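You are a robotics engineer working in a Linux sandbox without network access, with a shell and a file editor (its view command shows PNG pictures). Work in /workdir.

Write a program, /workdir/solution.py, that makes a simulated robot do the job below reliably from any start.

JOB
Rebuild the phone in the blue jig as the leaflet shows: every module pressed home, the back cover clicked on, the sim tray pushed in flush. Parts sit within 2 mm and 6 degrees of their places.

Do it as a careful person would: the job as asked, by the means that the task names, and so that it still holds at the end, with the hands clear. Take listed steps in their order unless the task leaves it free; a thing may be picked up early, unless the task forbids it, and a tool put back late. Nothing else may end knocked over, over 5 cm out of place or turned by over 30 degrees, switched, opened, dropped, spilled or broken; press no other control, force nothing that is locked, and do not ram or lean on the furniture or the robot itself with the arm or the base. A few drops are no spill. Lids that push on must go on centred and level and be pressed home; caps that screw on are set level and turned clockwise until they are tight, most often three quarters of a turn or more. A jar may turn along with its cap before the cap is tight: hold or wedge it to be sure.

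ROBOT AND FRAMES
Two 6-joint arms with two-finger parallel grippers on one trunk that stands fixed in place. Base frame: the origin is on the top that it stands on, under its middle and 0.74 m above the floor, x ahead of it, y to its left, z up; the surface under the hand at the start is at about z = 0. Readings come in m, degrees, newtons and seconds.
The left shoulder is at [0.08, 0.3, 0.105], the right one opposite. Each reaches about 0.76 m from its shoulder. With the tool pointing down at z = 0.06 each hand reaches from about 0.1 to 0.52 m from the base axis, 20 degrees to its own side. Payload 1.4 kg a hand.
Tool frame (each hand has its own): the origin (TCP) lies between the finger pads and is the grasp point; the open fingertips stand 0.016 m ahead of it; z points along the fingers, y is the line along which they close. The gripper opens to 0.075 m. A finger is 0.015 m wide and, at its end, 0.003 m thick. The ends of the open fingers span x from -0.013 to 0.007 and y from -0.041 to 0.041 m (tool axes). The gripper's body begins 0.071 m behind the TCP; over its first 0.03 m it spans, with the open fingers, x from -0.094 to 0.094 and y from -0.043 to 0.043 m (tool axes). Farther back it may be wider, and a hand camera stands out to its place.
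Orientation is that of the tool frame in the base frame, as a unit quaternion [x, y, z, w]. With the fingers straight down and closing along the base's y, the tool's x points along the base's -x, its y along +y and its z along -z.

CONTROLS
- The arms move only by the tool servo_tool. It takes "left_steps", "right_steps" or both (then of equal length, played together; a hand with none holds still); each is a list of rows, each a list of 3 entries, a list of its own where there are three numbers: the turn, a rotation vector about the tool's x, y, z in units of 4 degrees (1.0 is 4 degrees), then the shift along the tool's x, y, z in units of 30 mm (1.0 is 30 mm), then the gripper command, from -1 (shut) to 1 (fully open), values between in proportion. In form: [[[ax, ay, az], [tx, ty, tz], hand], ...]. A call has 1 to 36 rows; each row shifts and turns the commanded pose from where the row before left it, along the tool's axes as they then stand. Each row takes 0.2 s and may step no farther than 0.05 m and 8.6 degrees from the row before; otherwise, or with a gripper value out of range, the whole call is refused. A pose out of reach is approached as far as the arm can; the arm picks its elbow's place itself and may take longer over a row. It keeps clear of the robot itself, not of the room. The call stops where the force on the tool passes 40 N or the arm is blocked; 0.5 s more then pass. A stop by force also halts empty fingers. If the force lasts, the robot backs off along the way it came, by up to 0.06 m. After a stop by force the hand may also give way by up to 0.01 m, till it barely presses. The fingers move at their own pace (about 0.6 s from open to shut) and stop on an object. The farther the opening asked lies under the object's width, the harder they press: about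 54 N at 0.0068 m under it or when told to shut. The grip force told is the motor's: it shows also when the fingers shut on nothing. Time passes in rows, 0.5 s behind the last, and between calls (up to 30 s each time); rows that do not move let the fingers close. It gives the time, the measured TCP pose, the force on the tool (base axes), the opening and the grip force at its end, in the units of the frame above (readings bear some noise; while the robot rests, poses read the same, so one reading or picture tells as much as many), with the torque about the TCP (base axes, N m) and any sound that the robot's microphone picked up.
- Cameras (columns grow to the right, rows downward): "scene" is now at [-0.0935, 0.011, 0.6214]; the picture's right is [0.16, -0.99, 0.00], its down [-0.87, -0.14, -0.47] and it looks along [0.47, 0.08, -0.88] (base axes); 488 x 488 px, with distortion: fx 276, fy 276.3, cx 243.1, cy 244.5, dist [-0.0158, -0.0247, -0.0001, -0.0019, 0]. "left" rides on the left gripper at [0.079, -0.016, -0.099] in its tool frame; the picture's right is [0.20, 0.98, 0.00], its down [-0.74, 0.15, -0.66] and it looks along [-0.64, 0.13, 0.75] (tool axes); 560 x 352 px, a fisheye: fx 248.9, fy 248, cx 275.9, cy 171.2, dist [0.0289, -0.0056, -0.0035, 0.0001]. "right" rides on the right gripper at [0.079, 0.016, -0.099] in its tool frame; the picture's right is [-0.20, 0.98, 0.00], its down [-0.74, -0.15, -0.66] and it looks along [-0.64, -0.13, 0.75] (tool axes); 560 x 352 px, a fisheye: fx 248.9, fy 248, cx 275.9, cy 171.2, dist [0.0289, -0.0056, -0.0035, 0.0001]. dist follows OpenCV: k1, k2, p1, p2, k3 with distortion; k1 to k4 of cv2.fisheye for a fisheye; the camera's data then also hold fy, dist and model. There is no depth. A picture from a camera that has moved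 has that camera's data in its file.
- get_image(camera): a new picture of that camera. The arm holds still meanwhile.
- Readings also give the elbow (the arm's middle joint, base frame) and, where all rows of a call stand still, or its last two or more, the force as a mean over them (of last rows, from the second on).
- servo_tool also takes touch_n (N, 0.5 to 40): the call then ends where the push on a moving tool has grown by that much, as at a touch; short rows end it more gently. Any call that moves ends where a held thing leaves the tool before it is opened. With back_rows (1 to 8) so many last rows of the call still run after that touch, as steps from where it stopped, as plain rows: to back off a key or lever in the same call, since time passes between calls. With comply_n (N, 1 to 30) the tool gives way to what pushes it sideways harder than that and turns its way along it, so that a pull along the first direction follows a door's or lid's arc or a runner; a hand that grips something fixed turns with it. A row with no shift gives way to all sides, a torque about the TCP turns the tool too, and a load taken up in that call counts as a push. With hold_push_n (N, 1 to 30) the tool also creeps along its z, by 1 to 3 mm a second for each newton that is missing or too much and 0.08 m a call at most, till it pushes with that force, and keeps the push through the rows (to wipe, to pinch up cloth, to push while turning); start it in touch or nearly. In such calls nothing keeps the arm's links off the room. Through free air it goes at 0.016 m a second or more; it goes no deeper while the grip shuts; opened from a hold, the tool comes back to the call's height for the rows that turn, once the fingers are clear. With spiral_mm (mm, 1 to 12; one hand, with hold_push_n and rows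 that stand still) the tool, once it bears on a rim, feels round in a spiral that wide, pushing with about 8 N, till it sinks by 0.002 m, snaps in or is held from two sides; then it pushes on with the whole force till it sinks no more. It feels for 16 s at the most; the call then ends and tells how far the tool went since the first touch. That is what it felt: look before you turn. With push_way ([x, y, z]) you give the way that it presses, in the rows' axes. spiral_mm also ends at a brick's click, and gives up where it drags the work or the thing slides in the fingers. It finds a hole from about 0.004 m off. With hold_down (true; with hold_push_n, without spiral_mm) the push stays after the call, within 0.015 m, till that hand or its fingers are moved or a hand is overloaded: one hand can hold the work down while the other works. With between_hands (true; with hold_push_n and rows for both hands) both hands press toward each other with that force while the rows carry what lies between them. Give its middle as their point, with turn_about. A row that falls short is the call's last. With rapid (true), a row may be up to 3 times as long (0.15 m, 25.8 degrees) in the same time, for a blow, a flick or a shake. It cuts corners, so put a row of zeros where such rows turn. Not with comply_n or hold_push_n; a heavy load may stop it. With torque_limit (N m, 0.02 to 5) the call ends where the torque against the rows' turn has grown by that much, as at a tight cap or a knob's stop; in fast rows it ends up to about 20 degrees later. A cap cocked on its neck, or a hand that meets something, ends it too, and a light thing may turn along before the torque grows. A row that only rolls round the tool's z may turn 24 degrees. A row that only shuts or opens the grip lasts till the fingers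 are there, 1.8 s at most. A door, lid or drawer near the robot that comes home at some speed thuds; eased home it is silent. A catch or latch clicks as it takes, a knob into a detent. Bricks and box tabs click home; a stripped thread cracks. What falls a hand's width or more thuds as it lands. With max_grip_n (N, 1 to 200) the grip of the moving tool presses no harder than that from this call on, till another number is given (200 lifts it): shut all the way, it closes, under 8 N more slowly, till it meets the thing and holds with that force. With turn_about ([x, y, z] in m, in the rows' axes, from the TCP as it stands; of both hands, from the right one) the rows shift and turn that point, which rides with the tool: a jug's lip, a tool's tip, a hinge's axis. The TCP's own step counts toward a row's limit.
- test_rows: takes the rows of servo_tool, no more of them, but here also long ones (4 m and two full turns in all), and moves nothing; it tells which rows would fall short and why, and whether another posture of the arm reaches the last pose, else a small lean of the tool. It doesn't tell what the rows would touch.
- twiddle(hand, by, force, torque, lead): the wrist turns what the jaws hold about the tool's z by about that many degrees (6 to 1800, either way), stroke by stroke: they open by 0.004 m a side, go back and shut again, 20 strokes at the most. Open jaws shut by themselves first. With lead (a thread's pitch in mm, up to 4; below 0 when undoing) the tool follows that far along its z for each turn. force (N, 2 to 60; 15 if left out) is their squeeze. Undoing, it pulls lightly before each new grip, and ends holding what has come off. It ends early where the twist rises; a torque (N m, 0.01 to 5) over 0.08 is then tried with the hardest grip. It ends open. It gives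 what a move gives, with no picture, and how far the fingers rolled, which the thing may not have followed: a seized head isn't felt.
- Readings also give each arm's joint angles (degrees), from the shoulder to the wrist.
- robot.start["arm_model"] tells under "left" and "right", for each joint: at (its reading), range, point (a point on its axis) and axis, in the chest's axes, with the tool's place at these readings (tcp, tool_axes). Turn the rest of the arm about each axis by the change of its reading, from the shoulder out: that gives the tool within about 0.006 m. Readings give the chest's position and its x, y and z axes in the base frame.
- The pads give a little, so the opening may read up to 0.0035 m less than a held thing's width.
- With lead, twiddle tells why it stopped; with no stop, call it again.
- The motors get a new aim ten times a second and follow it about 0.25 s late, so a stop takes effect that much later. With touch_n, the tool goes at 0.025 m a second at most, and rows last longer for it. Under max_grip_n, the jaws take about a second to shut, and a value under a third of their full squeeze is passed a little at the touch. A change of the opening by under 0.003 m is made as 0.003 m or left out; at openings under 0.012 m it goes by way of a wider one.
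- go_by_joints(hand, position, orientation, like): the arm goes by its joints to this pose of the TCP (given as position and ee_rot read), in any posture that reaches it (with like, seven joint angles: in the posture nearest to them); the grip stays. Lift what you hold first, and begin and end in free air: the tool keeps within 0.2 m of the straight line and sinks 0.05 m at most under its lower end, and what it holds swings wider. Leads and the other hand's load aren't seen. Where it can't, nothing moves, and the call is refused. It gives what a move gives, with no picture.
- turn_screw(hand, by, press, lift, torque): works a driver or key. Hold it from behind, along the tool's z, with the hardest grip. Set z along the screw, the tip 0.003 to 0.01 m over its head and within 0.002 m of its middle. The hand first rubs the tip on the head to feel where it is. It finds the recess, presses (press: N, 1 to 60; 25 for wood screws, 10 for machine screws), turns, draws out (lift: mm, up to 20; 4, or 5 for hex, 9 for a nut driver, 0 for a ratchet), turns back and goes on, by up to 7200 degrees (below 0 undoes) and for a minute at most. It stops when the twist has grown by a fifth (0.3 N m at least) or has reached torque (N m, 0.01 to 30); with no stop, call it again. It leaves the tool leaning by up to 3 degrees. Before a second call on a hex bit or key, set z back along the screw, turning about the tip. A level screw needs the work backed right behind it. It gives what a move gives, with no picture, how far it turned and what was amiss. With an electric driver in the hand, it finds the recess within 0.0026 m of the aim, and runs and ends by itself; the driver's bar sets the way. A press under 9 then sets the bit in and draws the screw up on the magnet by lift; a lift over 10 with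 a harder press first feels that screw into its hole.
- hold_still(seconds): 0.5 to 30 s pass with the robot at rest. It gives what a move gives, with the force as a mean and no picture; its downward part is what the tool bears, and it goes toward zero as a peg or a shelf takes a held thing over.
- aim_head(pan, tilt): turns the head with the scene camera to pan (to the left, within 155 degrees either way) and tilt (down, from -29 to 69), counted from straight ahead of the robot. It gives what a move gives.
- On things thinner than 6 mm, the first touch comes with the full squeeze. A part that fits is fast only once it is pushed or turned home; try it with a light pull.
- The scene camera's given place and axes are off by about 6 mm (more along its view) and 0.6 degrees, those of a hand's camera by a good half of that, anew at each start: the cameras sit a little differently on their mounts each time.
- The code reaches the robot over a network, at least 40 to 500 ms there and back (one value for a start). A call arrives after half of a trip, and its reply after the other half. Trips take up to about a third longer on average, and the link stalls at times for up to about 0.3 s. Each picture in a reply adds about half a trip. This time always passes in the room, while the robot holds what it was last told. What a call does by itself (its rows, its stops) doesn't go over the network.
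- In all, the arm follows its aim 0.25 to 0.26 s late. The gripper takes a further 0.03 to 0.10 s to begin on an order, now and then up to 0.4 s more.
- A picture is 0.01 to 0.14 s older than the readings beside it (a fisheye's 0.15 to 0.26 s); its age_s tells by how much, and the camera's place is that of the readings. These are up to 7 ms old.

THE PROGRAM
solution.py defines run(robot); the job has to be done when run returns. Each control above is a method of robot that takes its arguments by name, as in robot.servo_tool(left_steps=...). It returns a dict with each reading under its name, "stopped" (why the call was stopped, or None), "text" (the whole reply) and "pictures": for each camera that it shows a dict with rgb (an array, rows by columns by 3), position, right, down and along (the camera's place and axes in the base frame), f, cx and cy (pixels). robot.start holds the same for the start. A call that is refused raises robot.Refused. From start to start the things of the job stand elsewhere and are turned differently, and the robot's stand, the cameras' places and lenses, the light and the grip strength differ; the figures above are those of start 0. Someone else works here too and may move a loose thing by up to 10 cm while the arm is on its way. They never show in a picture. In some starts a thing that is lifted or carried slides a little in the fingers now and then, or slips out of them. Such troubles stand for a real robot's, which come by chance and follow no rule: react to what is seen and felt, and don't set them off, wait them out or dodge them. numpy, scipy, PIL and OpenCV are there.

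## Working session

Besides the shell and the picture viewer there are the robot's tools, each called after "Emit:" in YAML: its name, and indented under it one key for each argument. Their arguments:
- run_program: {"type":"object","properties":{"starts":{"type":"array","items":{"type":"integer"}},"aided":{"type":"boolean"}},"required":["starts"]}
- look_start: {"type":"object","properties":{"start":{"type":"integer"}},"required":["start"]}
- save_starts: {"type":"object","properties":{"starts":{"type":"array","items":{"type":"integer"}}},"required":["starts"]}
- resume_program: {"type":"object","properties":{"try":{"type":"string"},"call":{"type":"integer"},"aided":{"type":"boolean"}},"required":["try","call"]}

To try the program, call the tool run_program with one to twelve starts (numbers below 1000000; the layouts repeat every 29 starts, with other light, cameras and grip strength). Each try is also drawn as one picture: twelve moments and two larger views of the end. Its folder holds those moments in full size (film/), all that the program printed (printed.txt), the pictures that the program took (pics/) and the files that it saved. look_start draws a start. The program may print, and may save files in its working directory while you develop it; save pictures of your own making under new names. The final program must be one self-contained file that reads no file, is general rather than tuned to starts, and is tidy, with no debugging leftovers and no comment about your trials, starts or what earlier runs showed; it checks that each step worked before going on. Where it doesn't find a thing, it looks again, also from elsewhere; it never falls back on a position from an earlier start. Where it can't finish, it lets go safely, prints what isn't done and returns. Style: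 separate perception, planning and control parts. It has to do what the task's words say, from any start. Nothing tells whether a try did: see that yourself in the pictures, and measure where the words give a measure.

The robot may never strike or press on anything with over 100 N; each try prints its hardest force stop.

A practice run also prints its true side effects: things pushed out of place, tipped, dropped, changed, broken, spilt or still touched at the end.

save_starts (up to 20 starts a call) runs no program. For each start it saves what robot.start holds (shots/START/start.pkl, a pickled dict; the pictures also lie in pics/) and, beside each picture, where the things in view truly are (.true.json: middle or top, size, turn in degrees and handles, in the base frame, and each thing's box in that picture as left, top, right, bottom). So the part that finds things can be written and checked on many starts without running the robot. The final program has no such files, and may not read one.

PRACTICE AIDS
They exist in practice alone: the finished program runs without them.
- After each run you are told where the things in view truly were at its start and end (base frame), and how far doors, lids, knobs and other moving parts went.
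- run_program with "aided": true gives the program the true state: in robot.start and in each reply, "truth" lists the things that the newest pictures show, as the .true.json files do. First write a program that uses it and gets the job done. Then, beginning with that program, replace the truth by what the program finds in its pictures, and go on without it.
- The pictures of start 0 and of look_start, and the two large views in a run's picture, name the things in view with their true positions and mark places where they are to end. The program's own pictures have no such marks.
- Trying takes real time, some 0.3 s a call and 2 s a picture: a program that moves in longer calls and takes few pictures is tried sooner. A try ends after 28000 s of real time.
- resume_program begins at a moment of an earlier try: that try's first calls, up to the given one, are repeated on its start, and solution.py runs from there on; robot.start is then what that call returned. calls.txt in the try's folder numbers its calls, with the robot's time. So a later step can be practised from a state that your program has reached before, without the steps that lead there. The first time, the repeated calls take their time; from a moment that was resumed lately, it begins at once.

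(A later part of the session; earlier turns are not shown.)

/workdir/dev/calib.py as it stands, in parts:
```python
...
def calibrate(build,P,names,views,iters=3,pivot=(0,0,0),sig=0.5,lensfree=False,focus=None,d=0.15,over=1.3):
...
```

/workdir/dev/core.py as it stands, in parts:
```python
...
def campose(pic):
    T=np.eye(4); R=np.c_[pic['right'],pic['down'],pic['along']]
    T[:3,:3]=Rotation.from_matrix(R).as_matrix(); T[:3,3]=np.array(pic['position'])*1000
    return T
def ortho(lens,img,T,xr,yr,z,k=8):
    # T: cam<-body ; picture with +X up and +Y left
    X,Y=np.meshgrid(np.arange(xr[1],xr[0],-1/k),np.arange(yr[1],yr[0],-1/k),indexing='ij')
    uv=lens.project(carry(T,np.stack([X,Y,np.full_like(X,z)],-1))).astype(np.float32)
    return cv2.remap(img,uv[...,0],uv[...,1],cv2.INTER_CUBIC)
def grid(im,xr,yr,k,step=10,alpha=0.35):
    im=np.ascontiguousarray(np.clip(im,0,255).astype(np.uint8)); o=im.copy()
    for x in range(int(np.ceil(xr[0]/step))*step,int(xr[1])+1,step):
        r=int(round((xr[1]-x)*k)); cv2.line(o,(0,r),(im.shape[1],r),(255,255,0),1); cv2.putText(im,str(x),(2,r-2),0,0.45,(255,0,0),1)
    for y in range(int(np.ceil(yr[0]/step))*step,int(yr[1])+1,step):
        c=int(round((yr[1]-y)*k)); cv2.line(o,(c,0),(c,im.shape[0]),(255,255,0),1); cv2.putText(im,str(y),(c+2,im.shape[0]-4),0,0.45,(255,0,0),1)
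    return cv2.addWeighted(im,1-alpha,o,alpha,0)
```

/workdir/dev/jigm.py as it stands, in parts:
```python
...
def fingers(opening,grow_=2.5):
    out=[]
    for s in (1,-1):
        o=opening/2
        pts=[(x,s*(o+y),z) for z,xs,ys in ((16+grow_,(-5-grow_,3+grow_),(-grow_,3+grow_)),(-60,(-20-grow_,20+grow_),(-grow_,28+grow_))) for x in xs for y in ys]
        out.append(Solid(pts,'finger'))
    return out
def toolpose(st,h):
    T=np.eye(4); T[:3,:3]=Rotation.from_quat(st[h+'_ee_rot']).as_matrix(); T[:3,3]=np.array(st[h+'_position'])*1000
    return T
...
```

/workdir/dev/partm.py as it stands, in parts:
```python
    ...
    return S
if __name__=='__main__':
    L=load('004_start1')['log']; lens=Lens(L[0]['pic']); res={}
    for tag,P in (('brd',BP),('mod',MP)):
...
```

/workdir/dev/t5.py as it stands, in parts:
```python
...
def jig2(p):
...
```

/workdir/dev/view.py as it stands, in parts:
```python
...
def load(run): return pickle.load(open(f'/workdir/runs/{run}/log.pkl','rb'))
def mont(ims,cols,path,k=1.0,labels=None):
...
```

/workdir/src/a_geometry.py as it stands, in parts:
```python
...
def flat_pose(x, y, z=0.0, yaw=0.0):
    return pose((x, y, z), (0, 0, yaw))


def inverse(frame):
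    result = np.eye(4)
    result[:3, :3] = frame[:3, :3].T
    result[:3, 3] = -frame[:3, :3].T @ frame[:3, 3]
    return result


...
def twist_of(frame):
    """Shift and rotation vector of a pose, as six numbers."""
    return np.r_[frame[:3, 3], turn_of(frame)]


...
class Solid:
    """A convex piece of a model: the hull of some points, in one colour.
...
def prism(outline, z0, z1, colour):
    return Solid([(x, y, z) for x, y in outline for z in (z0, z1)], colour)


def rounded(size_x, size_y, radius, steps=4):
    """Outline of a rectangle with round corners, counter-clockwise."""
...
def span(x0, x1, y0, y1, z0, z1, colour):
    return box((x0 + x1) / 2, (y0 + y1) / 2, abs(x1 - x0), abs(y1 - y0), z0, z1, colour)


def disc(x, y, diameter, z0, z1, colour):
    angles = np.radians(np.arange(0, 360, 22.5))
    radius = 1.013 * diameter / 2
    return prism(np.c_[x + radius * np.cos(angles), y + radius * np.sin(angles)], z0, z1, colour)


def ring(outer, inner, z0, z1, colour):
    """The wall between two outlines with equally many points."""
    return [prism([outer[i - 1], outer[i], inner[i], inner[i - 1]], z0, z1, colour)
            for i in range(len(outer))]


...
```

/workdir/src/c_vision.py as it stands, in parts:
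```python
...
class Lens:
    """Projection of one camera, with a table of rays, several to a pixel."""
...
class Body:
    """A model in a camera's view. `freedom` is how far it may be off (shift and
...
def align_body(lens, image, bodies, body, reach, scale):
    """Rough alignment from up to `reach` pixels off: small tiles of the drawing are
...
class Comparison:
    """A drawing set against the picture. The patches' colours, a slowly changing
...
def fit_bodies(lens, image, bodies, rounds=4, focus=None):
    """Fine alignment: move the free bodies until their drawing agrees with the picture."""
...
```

```bash
cd /workdir/dev && cat > t10.py <<'E'
from t5 import *
L=load('005_start17')['log']
P,vs=pickle.load(open('jv4.pkl','rb'))
lens=Lens(L[0]['pic']); J=flat_pose(268,120); S=jig2(P)
views=[]
for i,l in enumerate(L):
    if l['tag'] not in('jig','rep'): continue
    p=l['pic']; C=inverse(campose(p)); img=p['rgb'].astype(np.float32); t=time.time()
    b=Body(S,C@J,(15,15,8,4,4,4),(0,0,28)); f=Body(fingers(75),C@toolpose(l['st'],l['h']),mask=True)
    m=[align_body(lens,img,[b,f],b,r,k) for r,k in ((60,3),(16,2),(6,1))]; t1=time.time()
    fit_bodies(lens,img,[b,f],6)
    print(i,np.array(m),twist_of(campose(p)@b.pose),'%.2f'%b.match,b.spread,'%.1f %.1f'%(t1-t,time.time()-t1))
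    views.append((i,b.pose,b.match))
pickle.dump(views,open('jv17.pkl','wb'))
out=[]
for i,T,m in views:
    if i in (0,8,11,16,17,10):
        img=L[i]['pic']['rgb'].astype(np.float32)
        out.append(grid(ortho(lens,(img/255)**0.7*255,T,(-34,34),(-70,70),27.6,6),(-34,34),(-70,70),6,alpha=0.1))
mont(out,2,'/tmp/a.png')
E
OMP_NUM_THREADS=1 python t10.py
```

```text
0 [0.77 0.77 0.72] [266.85 122.09   5.75   0.6    2.25  -2.22] 0.84 [0.01 0.01 0.02 0.03 0.05 0.01] 0.8 0.3
1 [0.72 0.73 0.68] [266.07 121.34   4.58   0.48   2.48  -2.1 ] 0.87 [0.01 0.02 0.02 0.03 0.03 0.01] 0.8 0.3
2 [0.72 0.72 0.67] [269.07 122.22   5.67   0.91   2.1   -2.22] 0.82 [0.01 0.02 0.03 0.03 0.04 0.02] 0.7 0.3
3 [0.73 0.74 0.66] [266.87 124.75   2.05   1.74   2.26  -1.95] 0.80 [0.02 0.01 0.02 0.02 0.03 0.02] 0.8 0.3
4 [0.71 0.73 0.64] [265.19 124.74  -2.49   2.13   1.93  -1.68] 0.81 [0.03 0.02 0.02 0.02 0.06 0.04] 0.7 0.1
5 [0.67 0.71 0.62] [268.72 125.69   1.78   2.29   1.84  -1.65] 0.78 [0.03 0.02 0.02 0.02 0.03 0.03] 0.7 0.3
6 [0.66 0.66 0.57] [269.77 122.57  -3.83   2.72   1.86  -1.69] 0.85 [0.05 0.03 0.02 0.02 0.04 0.07] 0.6 0.4
7 [0.69 0.67 0.59] [269.45 121.99  -3.07   2.33   1.84  -1.9 ] 0.84 [0.05 0.03 0.02 0.03 0.04 0.07] 0.6 0.3
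8 [0.74 0.74 0.68] [267.45 121.58   3.79   0.61   2.44  -2.08] 0.88 [0.02 0.02 0.04 0.04 0.04 0.02] 0.7 0.5
9 [0.75 0.76 0.72] [267.58 123.43   6.68   0.75   2.61  -2.32] 0.83 [0.01 0.01 0.02 0.03 0.05 0.02] 0.9 0.3
10 [0.73 0.75 0.66] [266.63 123.26   3.76   0.82   2.39  -2.42] 0.84 [0.02 0.02 0.03 0.03 0.05 0.02] 0.7 0.3
11 [0.7  0.76 0.71] [271.37 125.03   6.76   1.04   2.74  -2.37] 0.91 [0.02 0.02 0.05 0.05 0.07 0.03] 0.7 0.3
12 [0.74 0.78 0.72] [269.14 124.54   0.75   0.79   1.7   -2.05] 0.88 [0.01 0.02 0.02 0.02 0.04 0.02] 0.7 0.4
13 [0.73 0.79 0.76] [273.25 125.77   2.36   0.74   1.53  -2.24] 0.87 [0.04 0.03 0.05 0.04 0.05 0.04] 0.6 0.2
14 [0.77 0.79 0.74] [271.21 124.98   3.55   1.39   2.18  -2.24] 0.90 [0.01 0.02 0.03 0.03 0.05 0.02] 0.7 0.2
15 [0.76 0.78 0.74] [270.49 124.16   2.21   0.46   2.09  -1.93] 0.89 [0.01 0.02 0.03 0.02 0.04 0.02] 0.8 0.2
16 [0.73 0.75 0.69] [267.2  123.42   4.52   0.83   2.53  -2.18] 0.85 [0.02 0.01 0.04 0.04 0.05 0.02] 0.7 0.4
17 [0.78 0.79 0.74] [267.15 120.92   3.     0.45   2.31  -2.14] 0.82 [0.01 0.02 0.03 0.04 0.06 0.02] 0.7 0.2
18 [0.75 0.78 0.72] [266.35 123.17   3.34   1.6    2.96  -2.29] 0.80 [0.01 0.03 0.02 0.03 0.04 0.02] 0.7 0.3
19 [0.73 0.74 0.7 ] [267.48 122.04   4.83   0.61   2.31  -2.09] 0.85 [0.01 0.02 0.03 0.03 0.04 0.02] 0.8 0.4
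20 [0.74 0.74 0.69] [267.45 122.13   5.06   0.58   2.31  -2.08] 0.85 [0.01 0.02 0.03 0.03 0.04 0.02] 0.8 0.5
21 [0.73 0.75 0.7 ] [267.06 121.67   5.12   0.57   2.28  -2.15] 0.85 [0.01 0.02 0.03 0.03 0.04 0.02] 0.8 0.5
22 [0.73 0.72 0.7 ] [267.11 121.82   4.65   0.56   2.34  -2.08] 0.85 [0.01 0.02 0.03 0.03 0.04 0.02] 0.8 0.4
23 [0.73 0.75 0.69] [266.25 121.11   4.74   0.56   2.33  -2.31] 0.85 [0.01 0.02 0.03 0.03 0.04 0.02] 0.8 0.5
24 [0.73 0.74 0.69] [266.94 121.16   4.88   0.6    2.36  -2.24] 0.84 [0.01 0.01 0.02 0.03 0.04 0.01] 0.8 0.5
25 [0.73 0.74 0.69] [266.72 121.01   5.19   0.58   2.32  -2.31] 0.85 [0.01 0.01 0.03 0.03 0.04 0.01] 0.8 0.4
26 [0.74 0.75 0.69] [266.72 121.44   4.93   0.57   2.33  -2.29] 0.85 [0.01 0.01 0.03 0.03 0.04 0.01] 0.8 0.5
27 [0.72 0.75 0.69] [266.94 121.15   4.93   0.63   2.27  -2.23] 0.85 [0.01 0.01 0.03 0.03 0.04 0.01] 0.8 0.5
28 [0.74 0.74 0.69] [267.05 121.33   4.76   0.59   2.3   -2.24] 0.85 [0.01 0.01 0.03 0.03 0.04 0.01] 0.8 0.3
29 [0.73 0.72 0.69] [266.89 121.04   4.89   0.6    2.28  -2.3 ] 0.85 [0.01 0.01 0.03 0.03 0.03 0.01] 0.8 0.3
30 [0.76 0.74 0.69] [266.65 121.9    4.99   0.55   2.17  -2.19] 0.85 [0.01 0.02 0.03 0.04 0.04 0.02] 0.7 0.3
31 [0.74 0.73 0.68] [267.2  121.76   4.85   0.6    2.32  -2.19] 0.85 [0.01 0.02 0.03 0.03 0.04 0.02] 0.8 0.3
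32 [0.73 0.73 0.69] [266.31 121.39   4.79   0.43   2.45  -2.12] 0.86 [0.01 0.02 0.02 0.03 0.03 0.01] 0.8 0.3
33 [0.74 0.74 0.69] [266.95 121.08   4.71   0.57   2.31  -2.27] 0.85 [0.01 0.02 0.03 0.03 0.04 0.01] 0.8 0.4
```

View /tmp/a.png

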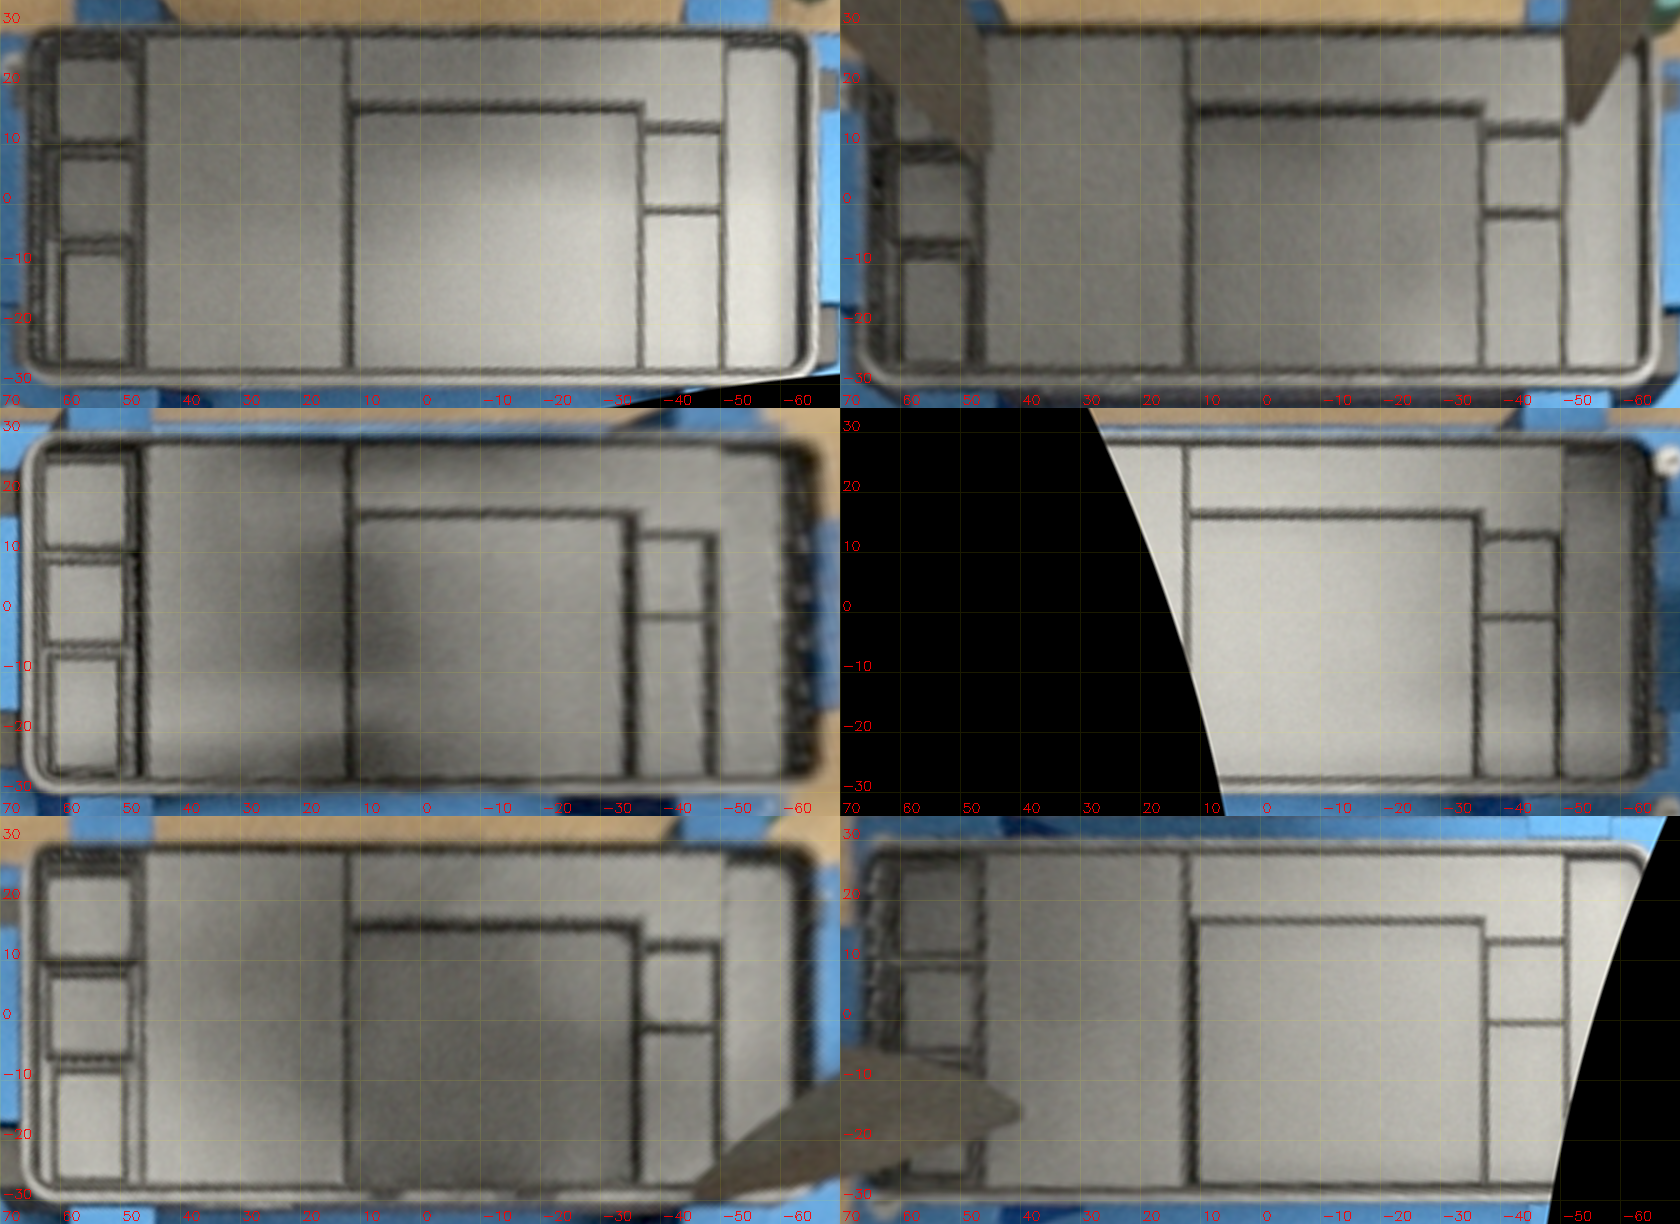

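```bash
cd /workdir/dev && cat > t11.py <<'E'
from calib import *
P0,vs=pickle.load(open('jv4.pkl','rb'))
P={k:v for k,v in P0.items() if k[:2] not in ('lc','sc','ep','bt','mo','sp','po') and k!='clear'}
P['lead']=0.3
pk=dict(bt=(-27.6,16.4,-35.6,11.4),po=(-27.4,27.4,-62.4,-50.2),sp=(-27.5,-1,-49.2,-36.5),mo=(0,12.6,-49.2,-36.5),lc=(11.6,25.7,48.1,62.2),sc=(-4.5,8.5,48.6,61.7),ep=(-25.7,-7.6,49.6,60.6))
for n,v in pk.items():
    for s,x in zip('abcd',v): P[n+s]=x
    P[n+'z']=25.4
P['poz']=26
def jig3(p):
    g=type('P',(),p); S=[box(0,0,g.bx,g.by,0,g.bz,'blue'),box(0,0,g.px,g.py,g.bz,g.pz,'pad')]
    for a in (1,-1):
        S.append(span(-g.ew/2,g.ew/2,a*g.ey0,a*g.ey1,g.bz,g.ez,'blue'))
        for b in (1,-1):
            S.append(disc(a*g.sx,b*g.sy,g.sd,g.bz,g.sz,'screw'))
            S.append(span(a*g.cx0,a*g.cx1,b*g.cy-g.cw/2,b*g.cy+g.cw/2,g.bz,g.cz,'blue'))
    S.append(box(0,0,g.fw,g.fl,22,g.fz,'case',g.fr))
    o=rounded(60-2*g.rim_o,132-2*g.rim_o,g.fr-g.rim_o,3); i=rounded(60-2*g.rim_i,132-2*g.rim_i,g.fr-g.rim_i,3)
    S.append(prism(i,26,g.deck,'deck'))
    for n in pk:
        a,b,c,d,z=(p[n+s] for s in 'abcdz'); l=g.lead
        S.append(Solid([(x,y,z) for x in (a,b) for y in (c,d)]+[(x,y,g.deck+0.02) for x in (a-l,b+l) for y in (c-l,d+l)],'rib','deck'))
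    S+=ring(o,i,25,g.rimz,'rib')
    for y in (g.y1,g.y2): S.append(span(-27.6,27.6,y-g.w1/2,y+g.w1/2,27,g.h1,'rib'))
    S.append(span(-g.fw/2-0.03,-29,g.ty-g.tw/2,g.ty+g.tw/2,g.tz0,g.tz1,'slot'))
    return S
def allviews():
    L=load('004_start1')['log']; L2=load('005_start17')['log']
    lens={h:Lens(L[0]['pic']) for h in ('left','right','l17')}
    views=[]
    for i,T in vs:
        l=L[i]; C=inverse(campose(l['pic']))
        views.append(dict(i=i,lens=lens[l['h']],img=l['pic']['rgb'].astype(np.float32),pose=T,others=[Body(fingers(75),C@toolpose(l['st'],l['h']),mask=True)]))
    for i,T,m in pickle.load(open('jv17.pkl','rb')):
        if i>19: continue
        l=L2[i]; C=inverse(campose(l['pic']))
        views.append(dict(i=100+i,lens=lens['l17'],img=l['pic']['rgb'].astype(np.float32),pose=T,others=[Body(fingers(75),C@toolpose(l['st'],l['h']),mask=True)]))
    return views
if __name__=='__main__':
    views=allviews()
    P=calibrate(jig3,P,[n for n in P if n not in ('fz','fl')],views,8,(0,0,28),lensfree=True)
    pickle.dump((P,[(v['i'],v['pose']) for v in views]),open('jv5.pkl','wb'))
    out=[]
    for v in views:
        if v['i'] in (100,110,117):
            out.append(grid(ortho(v['lens'],(v['img']/255)**0.7*255,v['pose'],(-34,34),(-70,70),28,6),(-34,34),(-70,70),6,alpha=0.1))
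            b=Body(jig3(P),v['pose']); w=(slice(0,352),slice(0,560)); s=Comparison(v['lens'],v['img'],[b]+v['others'],w)
            out.append(ortho(v['lens'],(s.model.clip(0,255)/255)**0.7*255,v['pose'],(-34,34),(-70,70),28,6).clip(0,255).astype(np.uint8))
    mont(out,2,'/tmp/a.png')
E
OMP_NUM_THREADS=1 timeout 560 python t11.py
```

```text
  lens [247.81 246.91] [276.46 169.55] 0.0319 [0.31 0.47 0.4  0.07]
  lens [248.43 247.53] [276.22 170.48] 0.0261 [0.32 0.39 0.33 0.06]
  lens [248.38 247.48] [276.27 171.31] 0.0287 [0.14 0.24 0.19 0.03]
it 0 match 0.719 maxstep 0.57 50s
  lens [248.13 247.23] [276.62 169.75] 0.0270 [0.28 0.45 0.37 0.06]
  lens [246.97 246.07] [275.   170.03] 0.0264 [0.27 0.36 0.29 0.05]
  lens [248.59 247.69] [276.78 171.36] 0.0278 [0.13 0.23 0.19 0.03]
it 1 match 0.833 maxstep 0.40 49s
  lens [248.24 247.34] [276.68 169.99] 0.0249 [0.27 0.43 0.36 0.05]
  lens [246.39 245.49] [274.15 169.83] 0.0267 [0.27 0.35 0.29 0.05]
  lens [248.84 247.94] [277.01 171.52] 0.0272 [0.12 0.23 0.19 0.03]
it 2 match 0.851 maxstep 0.19 48s
  lens [248.56 247.66] [276.91 170.48] 0.0245 [0.27 0.43 0.36 0.05]
  lens [246.33 245.43] [273.74 169.84] 0.0268 [0.27 0.35 0.29 0.05]
  lens [249.1 248.2] [277.1  171.81] 0.0271 [0.12 0.23 0.18 0.03]
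it 3 match 0.855 maxstep 0.20 43s
  lens [248.76 247.86] [277.06 170.83] 0.0244 [0.27 0.42 0.36 0.05]
  lens [246.35 245.45] [273.5  169.95] 0.0271 [0.27 0.35 0.29 0.05]
  lens [249.2 248.3] [277.09 172.07] 0.0272 [0.12 0.23 0.19 0.03]
it 4 match 0.856 maxstep 0.08 44s
  lens [248.97 248.07] [277.19 171.18] 0.0247 [0.26 0.42 0.36 0.05]
  lens [246.43 245.53] [273.42 170.05] 0.0272 [0.27 0.35 0.29 0.05]
  lens [249.3 248.4] [277.05 172.24] 0.0274 [0.12 0.23 0.19 0.03]
it 5 match 0.857 maxstep 0.07 46s
  lens [249.14 248.24] [277.29 171.48] 0.0247 [0.26 0.42 0.36 0.05]
  lens [246.51 245.61] [273.42 170.15] 0.0272 [0.27 0.35 0.29 0.05]
  lens [249.41 248.51] [276.98 172.37] 0.0274 [0.12 0.23 0.19 0.03]
it 6 match 0.858 maxstep 0.06 43s
  lens [249.3 248.4] [277.36 171.75] 0.0247 [0.26 0.42 0.36 0.05]
  lens [246.57 245.67] [273.48 170.27] 0.0273 [0.27 0.35 0.29 0.05]
  lens [249.5 248.6] [276.91 172.52] 0.0274 [0.12 0.23 0.19 0.03]
it 7 match 0.859 maxstep 0.05 42s
bx=83.47, by=180.25, bz=5.29, sx=34.18, sy=82.42, sd=5.61, sz=7.13, px=51.88, py=144.57, pz=21.55, cx0=30.57, cx1=36.06, cy=51.22, cw=14.01, cz=26.46, ey0=66.65, ey1=72.23, ew=32.11, ez=26.49, fr=5.37, deck=27.57, rim_o=1.64, rim_i=2.48, rimz=29.64, fw=59.92, lead=0.75, y1=46.36, y2=12.23, h1=28.78, w1=1.18, ty=29.13, tw=16.8(0.1), tz0=24.78, tz1=26.72, bta=-27.26, btb=16.28, btc=-36.2, btd=11.6, btz=24.96, poa=-27.1, pob=26.98, poc=-63.02, pod=-51.09, poz=25.18, spa=-27.06, spb=-1.04, spc=-49.95, spd=-37.45, spz=25.11, moa=0.43, mob=12.79, moc=-50.03, mod=-37.44, moz=24.97, lca=11.44, lcb=26.21, lcc=47.74, lcd=62.41, lcz=23.95, sca=-4.64, scb=8.72, scc=48.38, scd=61.79, scz=24.57, epa=-25.83, epb=-7.47, epc=49.42, epd=60.55, epz=24.83
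```

View /tmp/a.png

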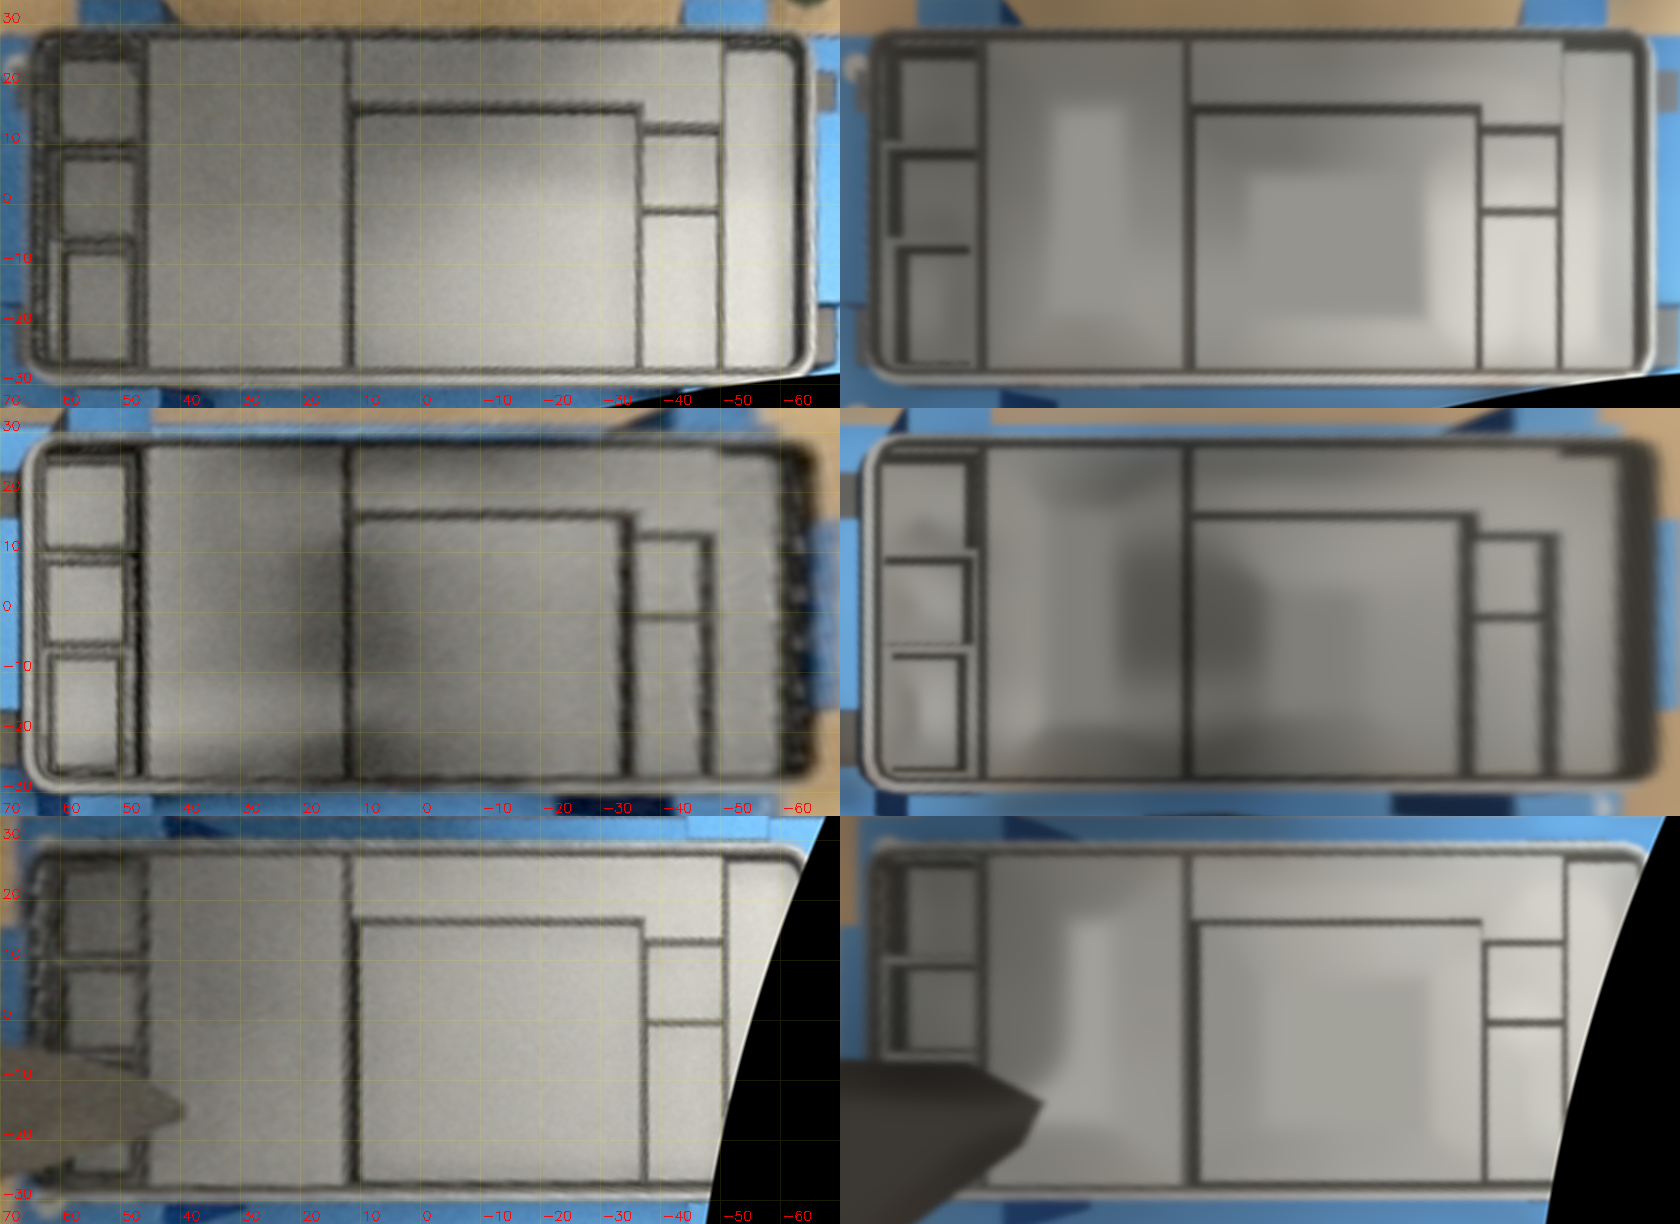

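```bash
cd /workdir/dev && cat > t12.py <<'E'
from calib import *
import t11
P,vs=pickle.load(open('jv5.pkl','rb'))
pk=dict(bt=(-5.5,-12.3,43,47),po=(0,-56.7,54,11),sp=(-14,-43.7,26,12),mo=(6.6,-43.7,12,12),lc=(18.8,55.1,13,13),sc=(2,55.1,12,12),ep=(-16.7,55,17,10))
P={k:v for k,v in P.items() if k[:2] not in pk}
for n,v in pk.items(): P[n+'x'],P[n+'y'],P[n+'l'],P[n+'w']=v[0],v[1],v[2]+0.6,v[3]+0.6; P[n+'z']=25.2
P['lead']=1.0;P['cham']=1.0
def jig4(p):
    g=type('P',(),p); S=[box(0,0,g.bx,g.by,0,g.bz,'blue'),box(0,0,g.px,g.py,g.bz,g.pz,'pad')]
    for a in (1,-1):
        S.append(span(-g.ew/2,g.ew/2,a*g.ey0,a*g.ey1,g.bz,g.ez,'blue'))
        for b in (1,-1):
            S.append(disc(a*g.sx,b*g.sy,g.sd,g.bz,g.sz,'screw'))
            S.append(span(a*g.cx0,a*g.cx1,b*g.cy-g.cw/2,b*g.cy+g.cw/2,g.bz,g.cz,'blue'))
    S.append(box(0,0,g.fw,g.fl,22,g.fz,'case',g.fr))
    o=rounded(60-2*g.rim_o,132-2*g.rim_o,g.fr-g.rim_o,3); i=rounded(60-2*g.rim_i,132-2*g.rim_i,g.fr-g.rim_i,3)
    S.append(prism(i,26,g.deck,'deck'))
    low=[]
    for n in pk:
        x,y,l,w,z=(p[n+s] for s in 'xylwz'); lo=rounded(l,w,0)+(x,y); hi=rounded(l+2*g.lead,w+2*g.lead,0)+(x,y)
        S.append(Solid([(*q,g.deck-g.cham) for q in lo]+[(*q,g.deck+0.02) for q in hi],'rib','deck'))
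        low.append(Solid([(*q,zz) for q in lo for zz in (z,g.deck-g.cham+0.02)],'rib','deck'))
    S+=low+ring(o,i,25,g.rimz,'rib')
    for y in (g.y1,g.y2): S.append(span(-27.6,27.6,y-g.w1/2,y+g.w1/2,27,g.h1,'rib'))
    S.append(span(-g.fw/2-0.03,-29,g.ty-g.tw/2,g.ty+g.tw/2,g.tz0,g.tz1,'slot'))
    return S
if __name__=='__main__':
    views=t11.allviews(); d=dict(vs)
    views=[v for v in views if v['i'] in (0,4,7,12,13,47,49,51,53,100,101,102,108,109,110,111,114,116,117,118)]
    for v in views: v['pose']=d[v['i']]
    names=[n for n in P if n[:2] in pk]+['lead','cham','deck','y1','y2','h1','w1','rim_o','rim_i','rimz']
    P=calibrate(jig4,P,names,views,7,(0,0,28),lensfree=True)
    pickle.dump((P,[(v['i'],v['pose']) for v in views]),open('jv6.pkl','wb'))
    out=[]
    for v in views:
        if v['i'] in (100,110,117):
            out.append(grid(ortho(v['lens'],(v['img']/255)**0.7*255,v['pose'],(-34,34),(-70,70),28,6),(-34,34),(-70,70),6,alpha=0.1))
            b=Body(jig4(P),v['pose']); w=(slice(0,352),slice(0,560)); s=Comparison(v['lens'],v['img'],[b]+v['others'],w)
            out.append(ortho(v['lens'],(s.model.clip(0,255)/255)**0.7*255,v['pose'],(-34,34),(-70,70),28,6).clip(0,255).astype(np.uint8))
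    mont(out,2,'/tmp/a.png')
E
OMP_NUM_THREADS=1 timeout 560 python t12.py | grep -v lens
```

```text
it 0 match 0.798 maxstep 0.47 14s
it 1 match 0.874 maxstep 0.24 14s
it 2 match 0.891 maxstep 0.14 13s
it 3 match 0.893 maxstep 0.12 13s
it 4 match 0.894 maxstep 0.12 14s
it 5 match 0.895 maxstep 0.07 14s
it 6 match 0.895 maxstep 0.06 13s
btx=-5.5, bty=-12.3, btl=43.47, btw=47.95, btz=24.96, pox=0.01, poy=-57.13, pol=54.18, pow=12.09, poz=25.01, spx=-13.99, spy=-43.7, spl=26.25, spw=12.76, spz=25.03, mox=6.38, moy=-43.68, mol=12.68, mow=12.73, moz=25.07, lcx=18.64, lcy=55.14, lcl=14.8, lcw=14.37, lcz=24.14, scx=1.89, scy=55.11, scl=13.4, scw=13.29, scz=24.67, epx=-16.65, epy=55.02, epl=18.17, epw=11.25, epz=24.81, lead=1.08, cham=0.69, deck=27.57, y1=46.35, y2=12.2, h1=28.62, w1=1.24, rim_o=1.63, rim_i=2.51, rimz=29.57
```

View /tmp/a.png

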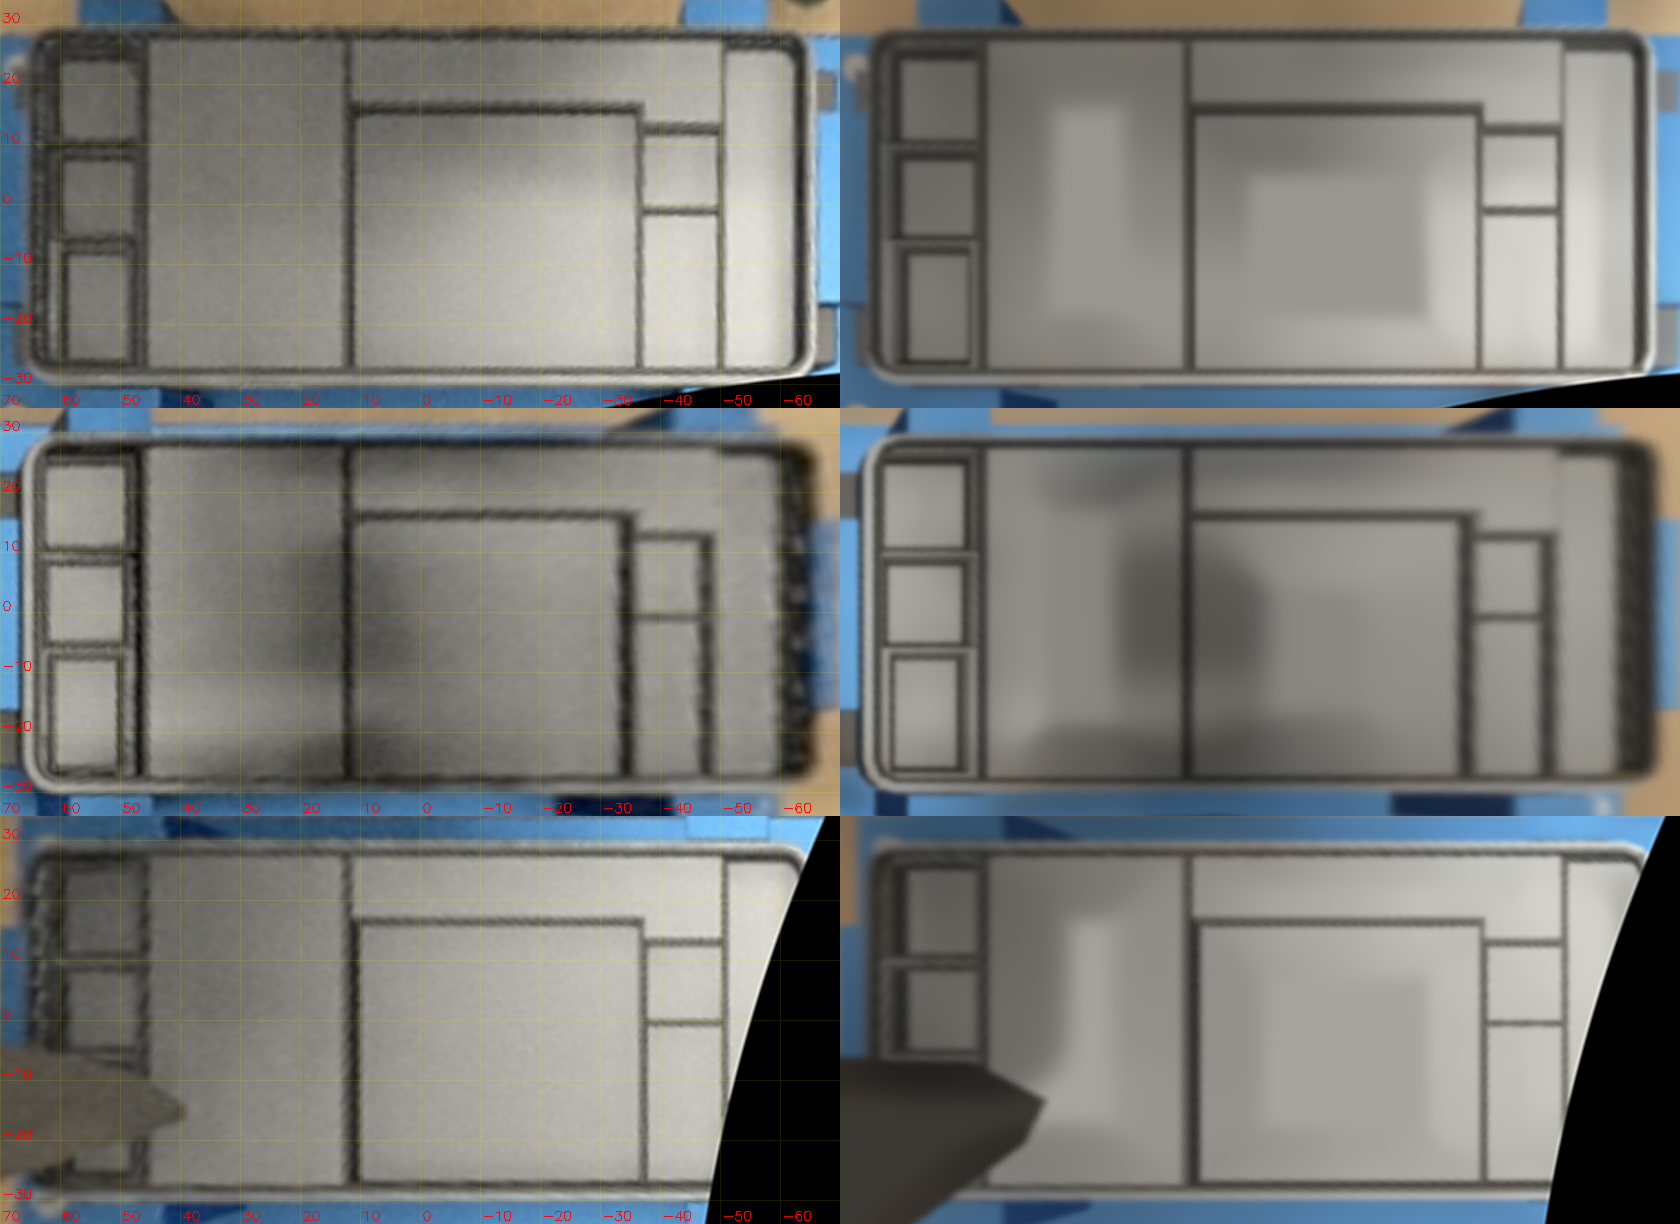

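```bash
cd /workdir/dev && cat > t13.py <<'E'
from t12 import *
P,_=pickle.load(open('jv6.pkl','rb')); S=jig4(P)
_,vs=pickle.load(open('jv5.pkl','rb')); d=dict(vs)
d.update({100+i:T for i,T,m in pickle.load(open('jv17.pkl','rb')) if i>19})
D1=load('004_start1'); D2=load('005_start17'); lens=Lens(D1['log'][0]['pic'])
Lens.FINE=2; lens=Lens(D1['log'][0]['pic'])
out=[]
for i,T in d.items():
    D=D2 if i>=100 else D1; l=D['log'][i%100]; C=inverse(campose(l['pic']))
    b=Body(S,T,(3,3,3,2,2,2),(0,0,28)); f=Body(fingers(75),C@toolpose(l['st'],l['h']),mask=True)
    fit_bodies(lens,l['pic']['rgb'].astype(np.float32),[b,f],5)
    out.append(dict(i=i,h=l['h'],run=i//100,obj='jig',T=b.pose,q=np.array(l['st'][l['h']+'_joint angles']),tool=toolpose(l['st'],l['h']),cam=campose(l['pic']),match=b.match,model=D['start']['arm_model'][l['h']]))
for tag,(Pp,vv) in pickle.load(open('rv2.pkl','rb')).items():
    for i,T in vv:
        l=D1['log'][i]
        out.append(dict(i=i,h=l['h'],run=0,obj=tag,T=T,q=np.array(l['st'][l['h']+'_joint angles']),tool=toolpose(l['st'],l['h']),cam=campose(l['pic']),match=1,model=D1['start']['arm_model'][l['h']]))
pickle.dump(out,open('kin.pkl','wb'))
for o in out: print(o['i'],o['h'],o['obj'],'%.2f'%o['match'],o['q'],twist_of(inverse(o['tool'])@o['cam']))
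E
OMP_NUM_THREADS=1 timeout 560 python t13.py | awk 'NR%4==1'
```

```text
0 right jig 0.91 [44.5 54.8  0.  37.  88.  90.1 44.4] [ 75.51  16.39 -96.57 -29.45 -36.32  96.78]
13 right jig 0.91 [ 55.4  50.3   0.   42.   87.2  89.9 -34.9] [ 75.84  15.   -96.46 -29.38 -36.34  96.81]
49 left jig 0.84 [ 54.   -3.    0.  129.1  23.3 125.   44.5] [  79.86  -16.4  -100.85  -34.22  -28.12   74.64]
53 left jig 0.76 [ 53.3  42.8   0.   60.5  77.5  90.5 -36.8] [ 79.15 -17.74 -99.94 -34.48 -28.04  74.73]
102 left jig 0.84 [38.8 18.1  0.  99.5 62.1 90.3 38.8] [ 78.8  -17.7  -99.77 -34.28 -27.98  74.81]
106 left jig 0.85 [ 61.7 -27.    0.  150.1  30.6 128.3  52.3] [ 78.52 -17.44 -99.99 -34.1  -28.    74.67]
110 left jig 0.87 [ 44.1   6.8   0.  113.9  59.2  89.6 -45.7] [ 77.58 -15.96 -99.9  -34.28 -28.11  74.66]
114 left jig 0.91 [ 57.4   3.    0.  117.5  59.5  89.9 -77.5] [ 78.21 -15.39 -99.93 -34.4  -28.07  74.79]
118 left jig 0.93 [ 40.8   7.6   0.  111.   70.9 112.9 113.1] [  79.96  -16.96 -100.29  -34.25  -27.88   74.87]
122 left jig 0.90 [ 32.9  13.4   0.  104.6  62.   89.9  32.9] [ 78.9  -17.7  -99.66 -34.19 -27.93  74.81]
126 left jig 0.89 [ 33.3  14.2   0.  104.6  61.7  89.9  33.4] [ 78.7  -17.3  -99.8  -34.12 -27.96  74.74]
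130 left jig 0.90 [ 33.5  13.    0.  101.8  65.5  89.9  33.3] [  78.93  -17.71 -100.06  -34.22  -27.95   74.77]
34 left brd 1.00 [ 6.9 31.5  0.  79.8 68.  90.2  6.9] [  80.21  -16.7  -100.    -34.33  -28.06   74.77]
38 left brd 1.00 [ 10.5  -6.8   0.  129.5  27.8  95.2   9.1] [  79.9   -16.3  -100.79  -34.33  -27.99   74.67]
42 left brd 1.00 [ 27.1   4.9   0.  115.6  59.7  89.9 -63.2] [ 79.2  -17.73 -99.95 -34.4  -28.06  74.69]
46 left brd 1.00 [ -8.2  -0.9   0.  121.7  59.5  90.   82.1] [  78.99  -14.79 -100.19  -34.17  -27.95   74.74]
19 right mod 1.00 [17.2 33.   0.  86.  81.3 89.7  1.1] [ 75.54  16.04 -96.56 -29.54 -36.27  96.84]
23 right mod 1.00 [ 34.4   0.3   0.  120.5  58.8  89.9 -72. ] [ 76.2   14.81 -96.46 -29.5  -36.17  96.8 ]
27 right mod 1.00 [  1.1   0.5   0.  120.3  58.9  90.2  71.1] [ 76.51  16.57 -96.52 -29.55 -36.21  96.83]
```

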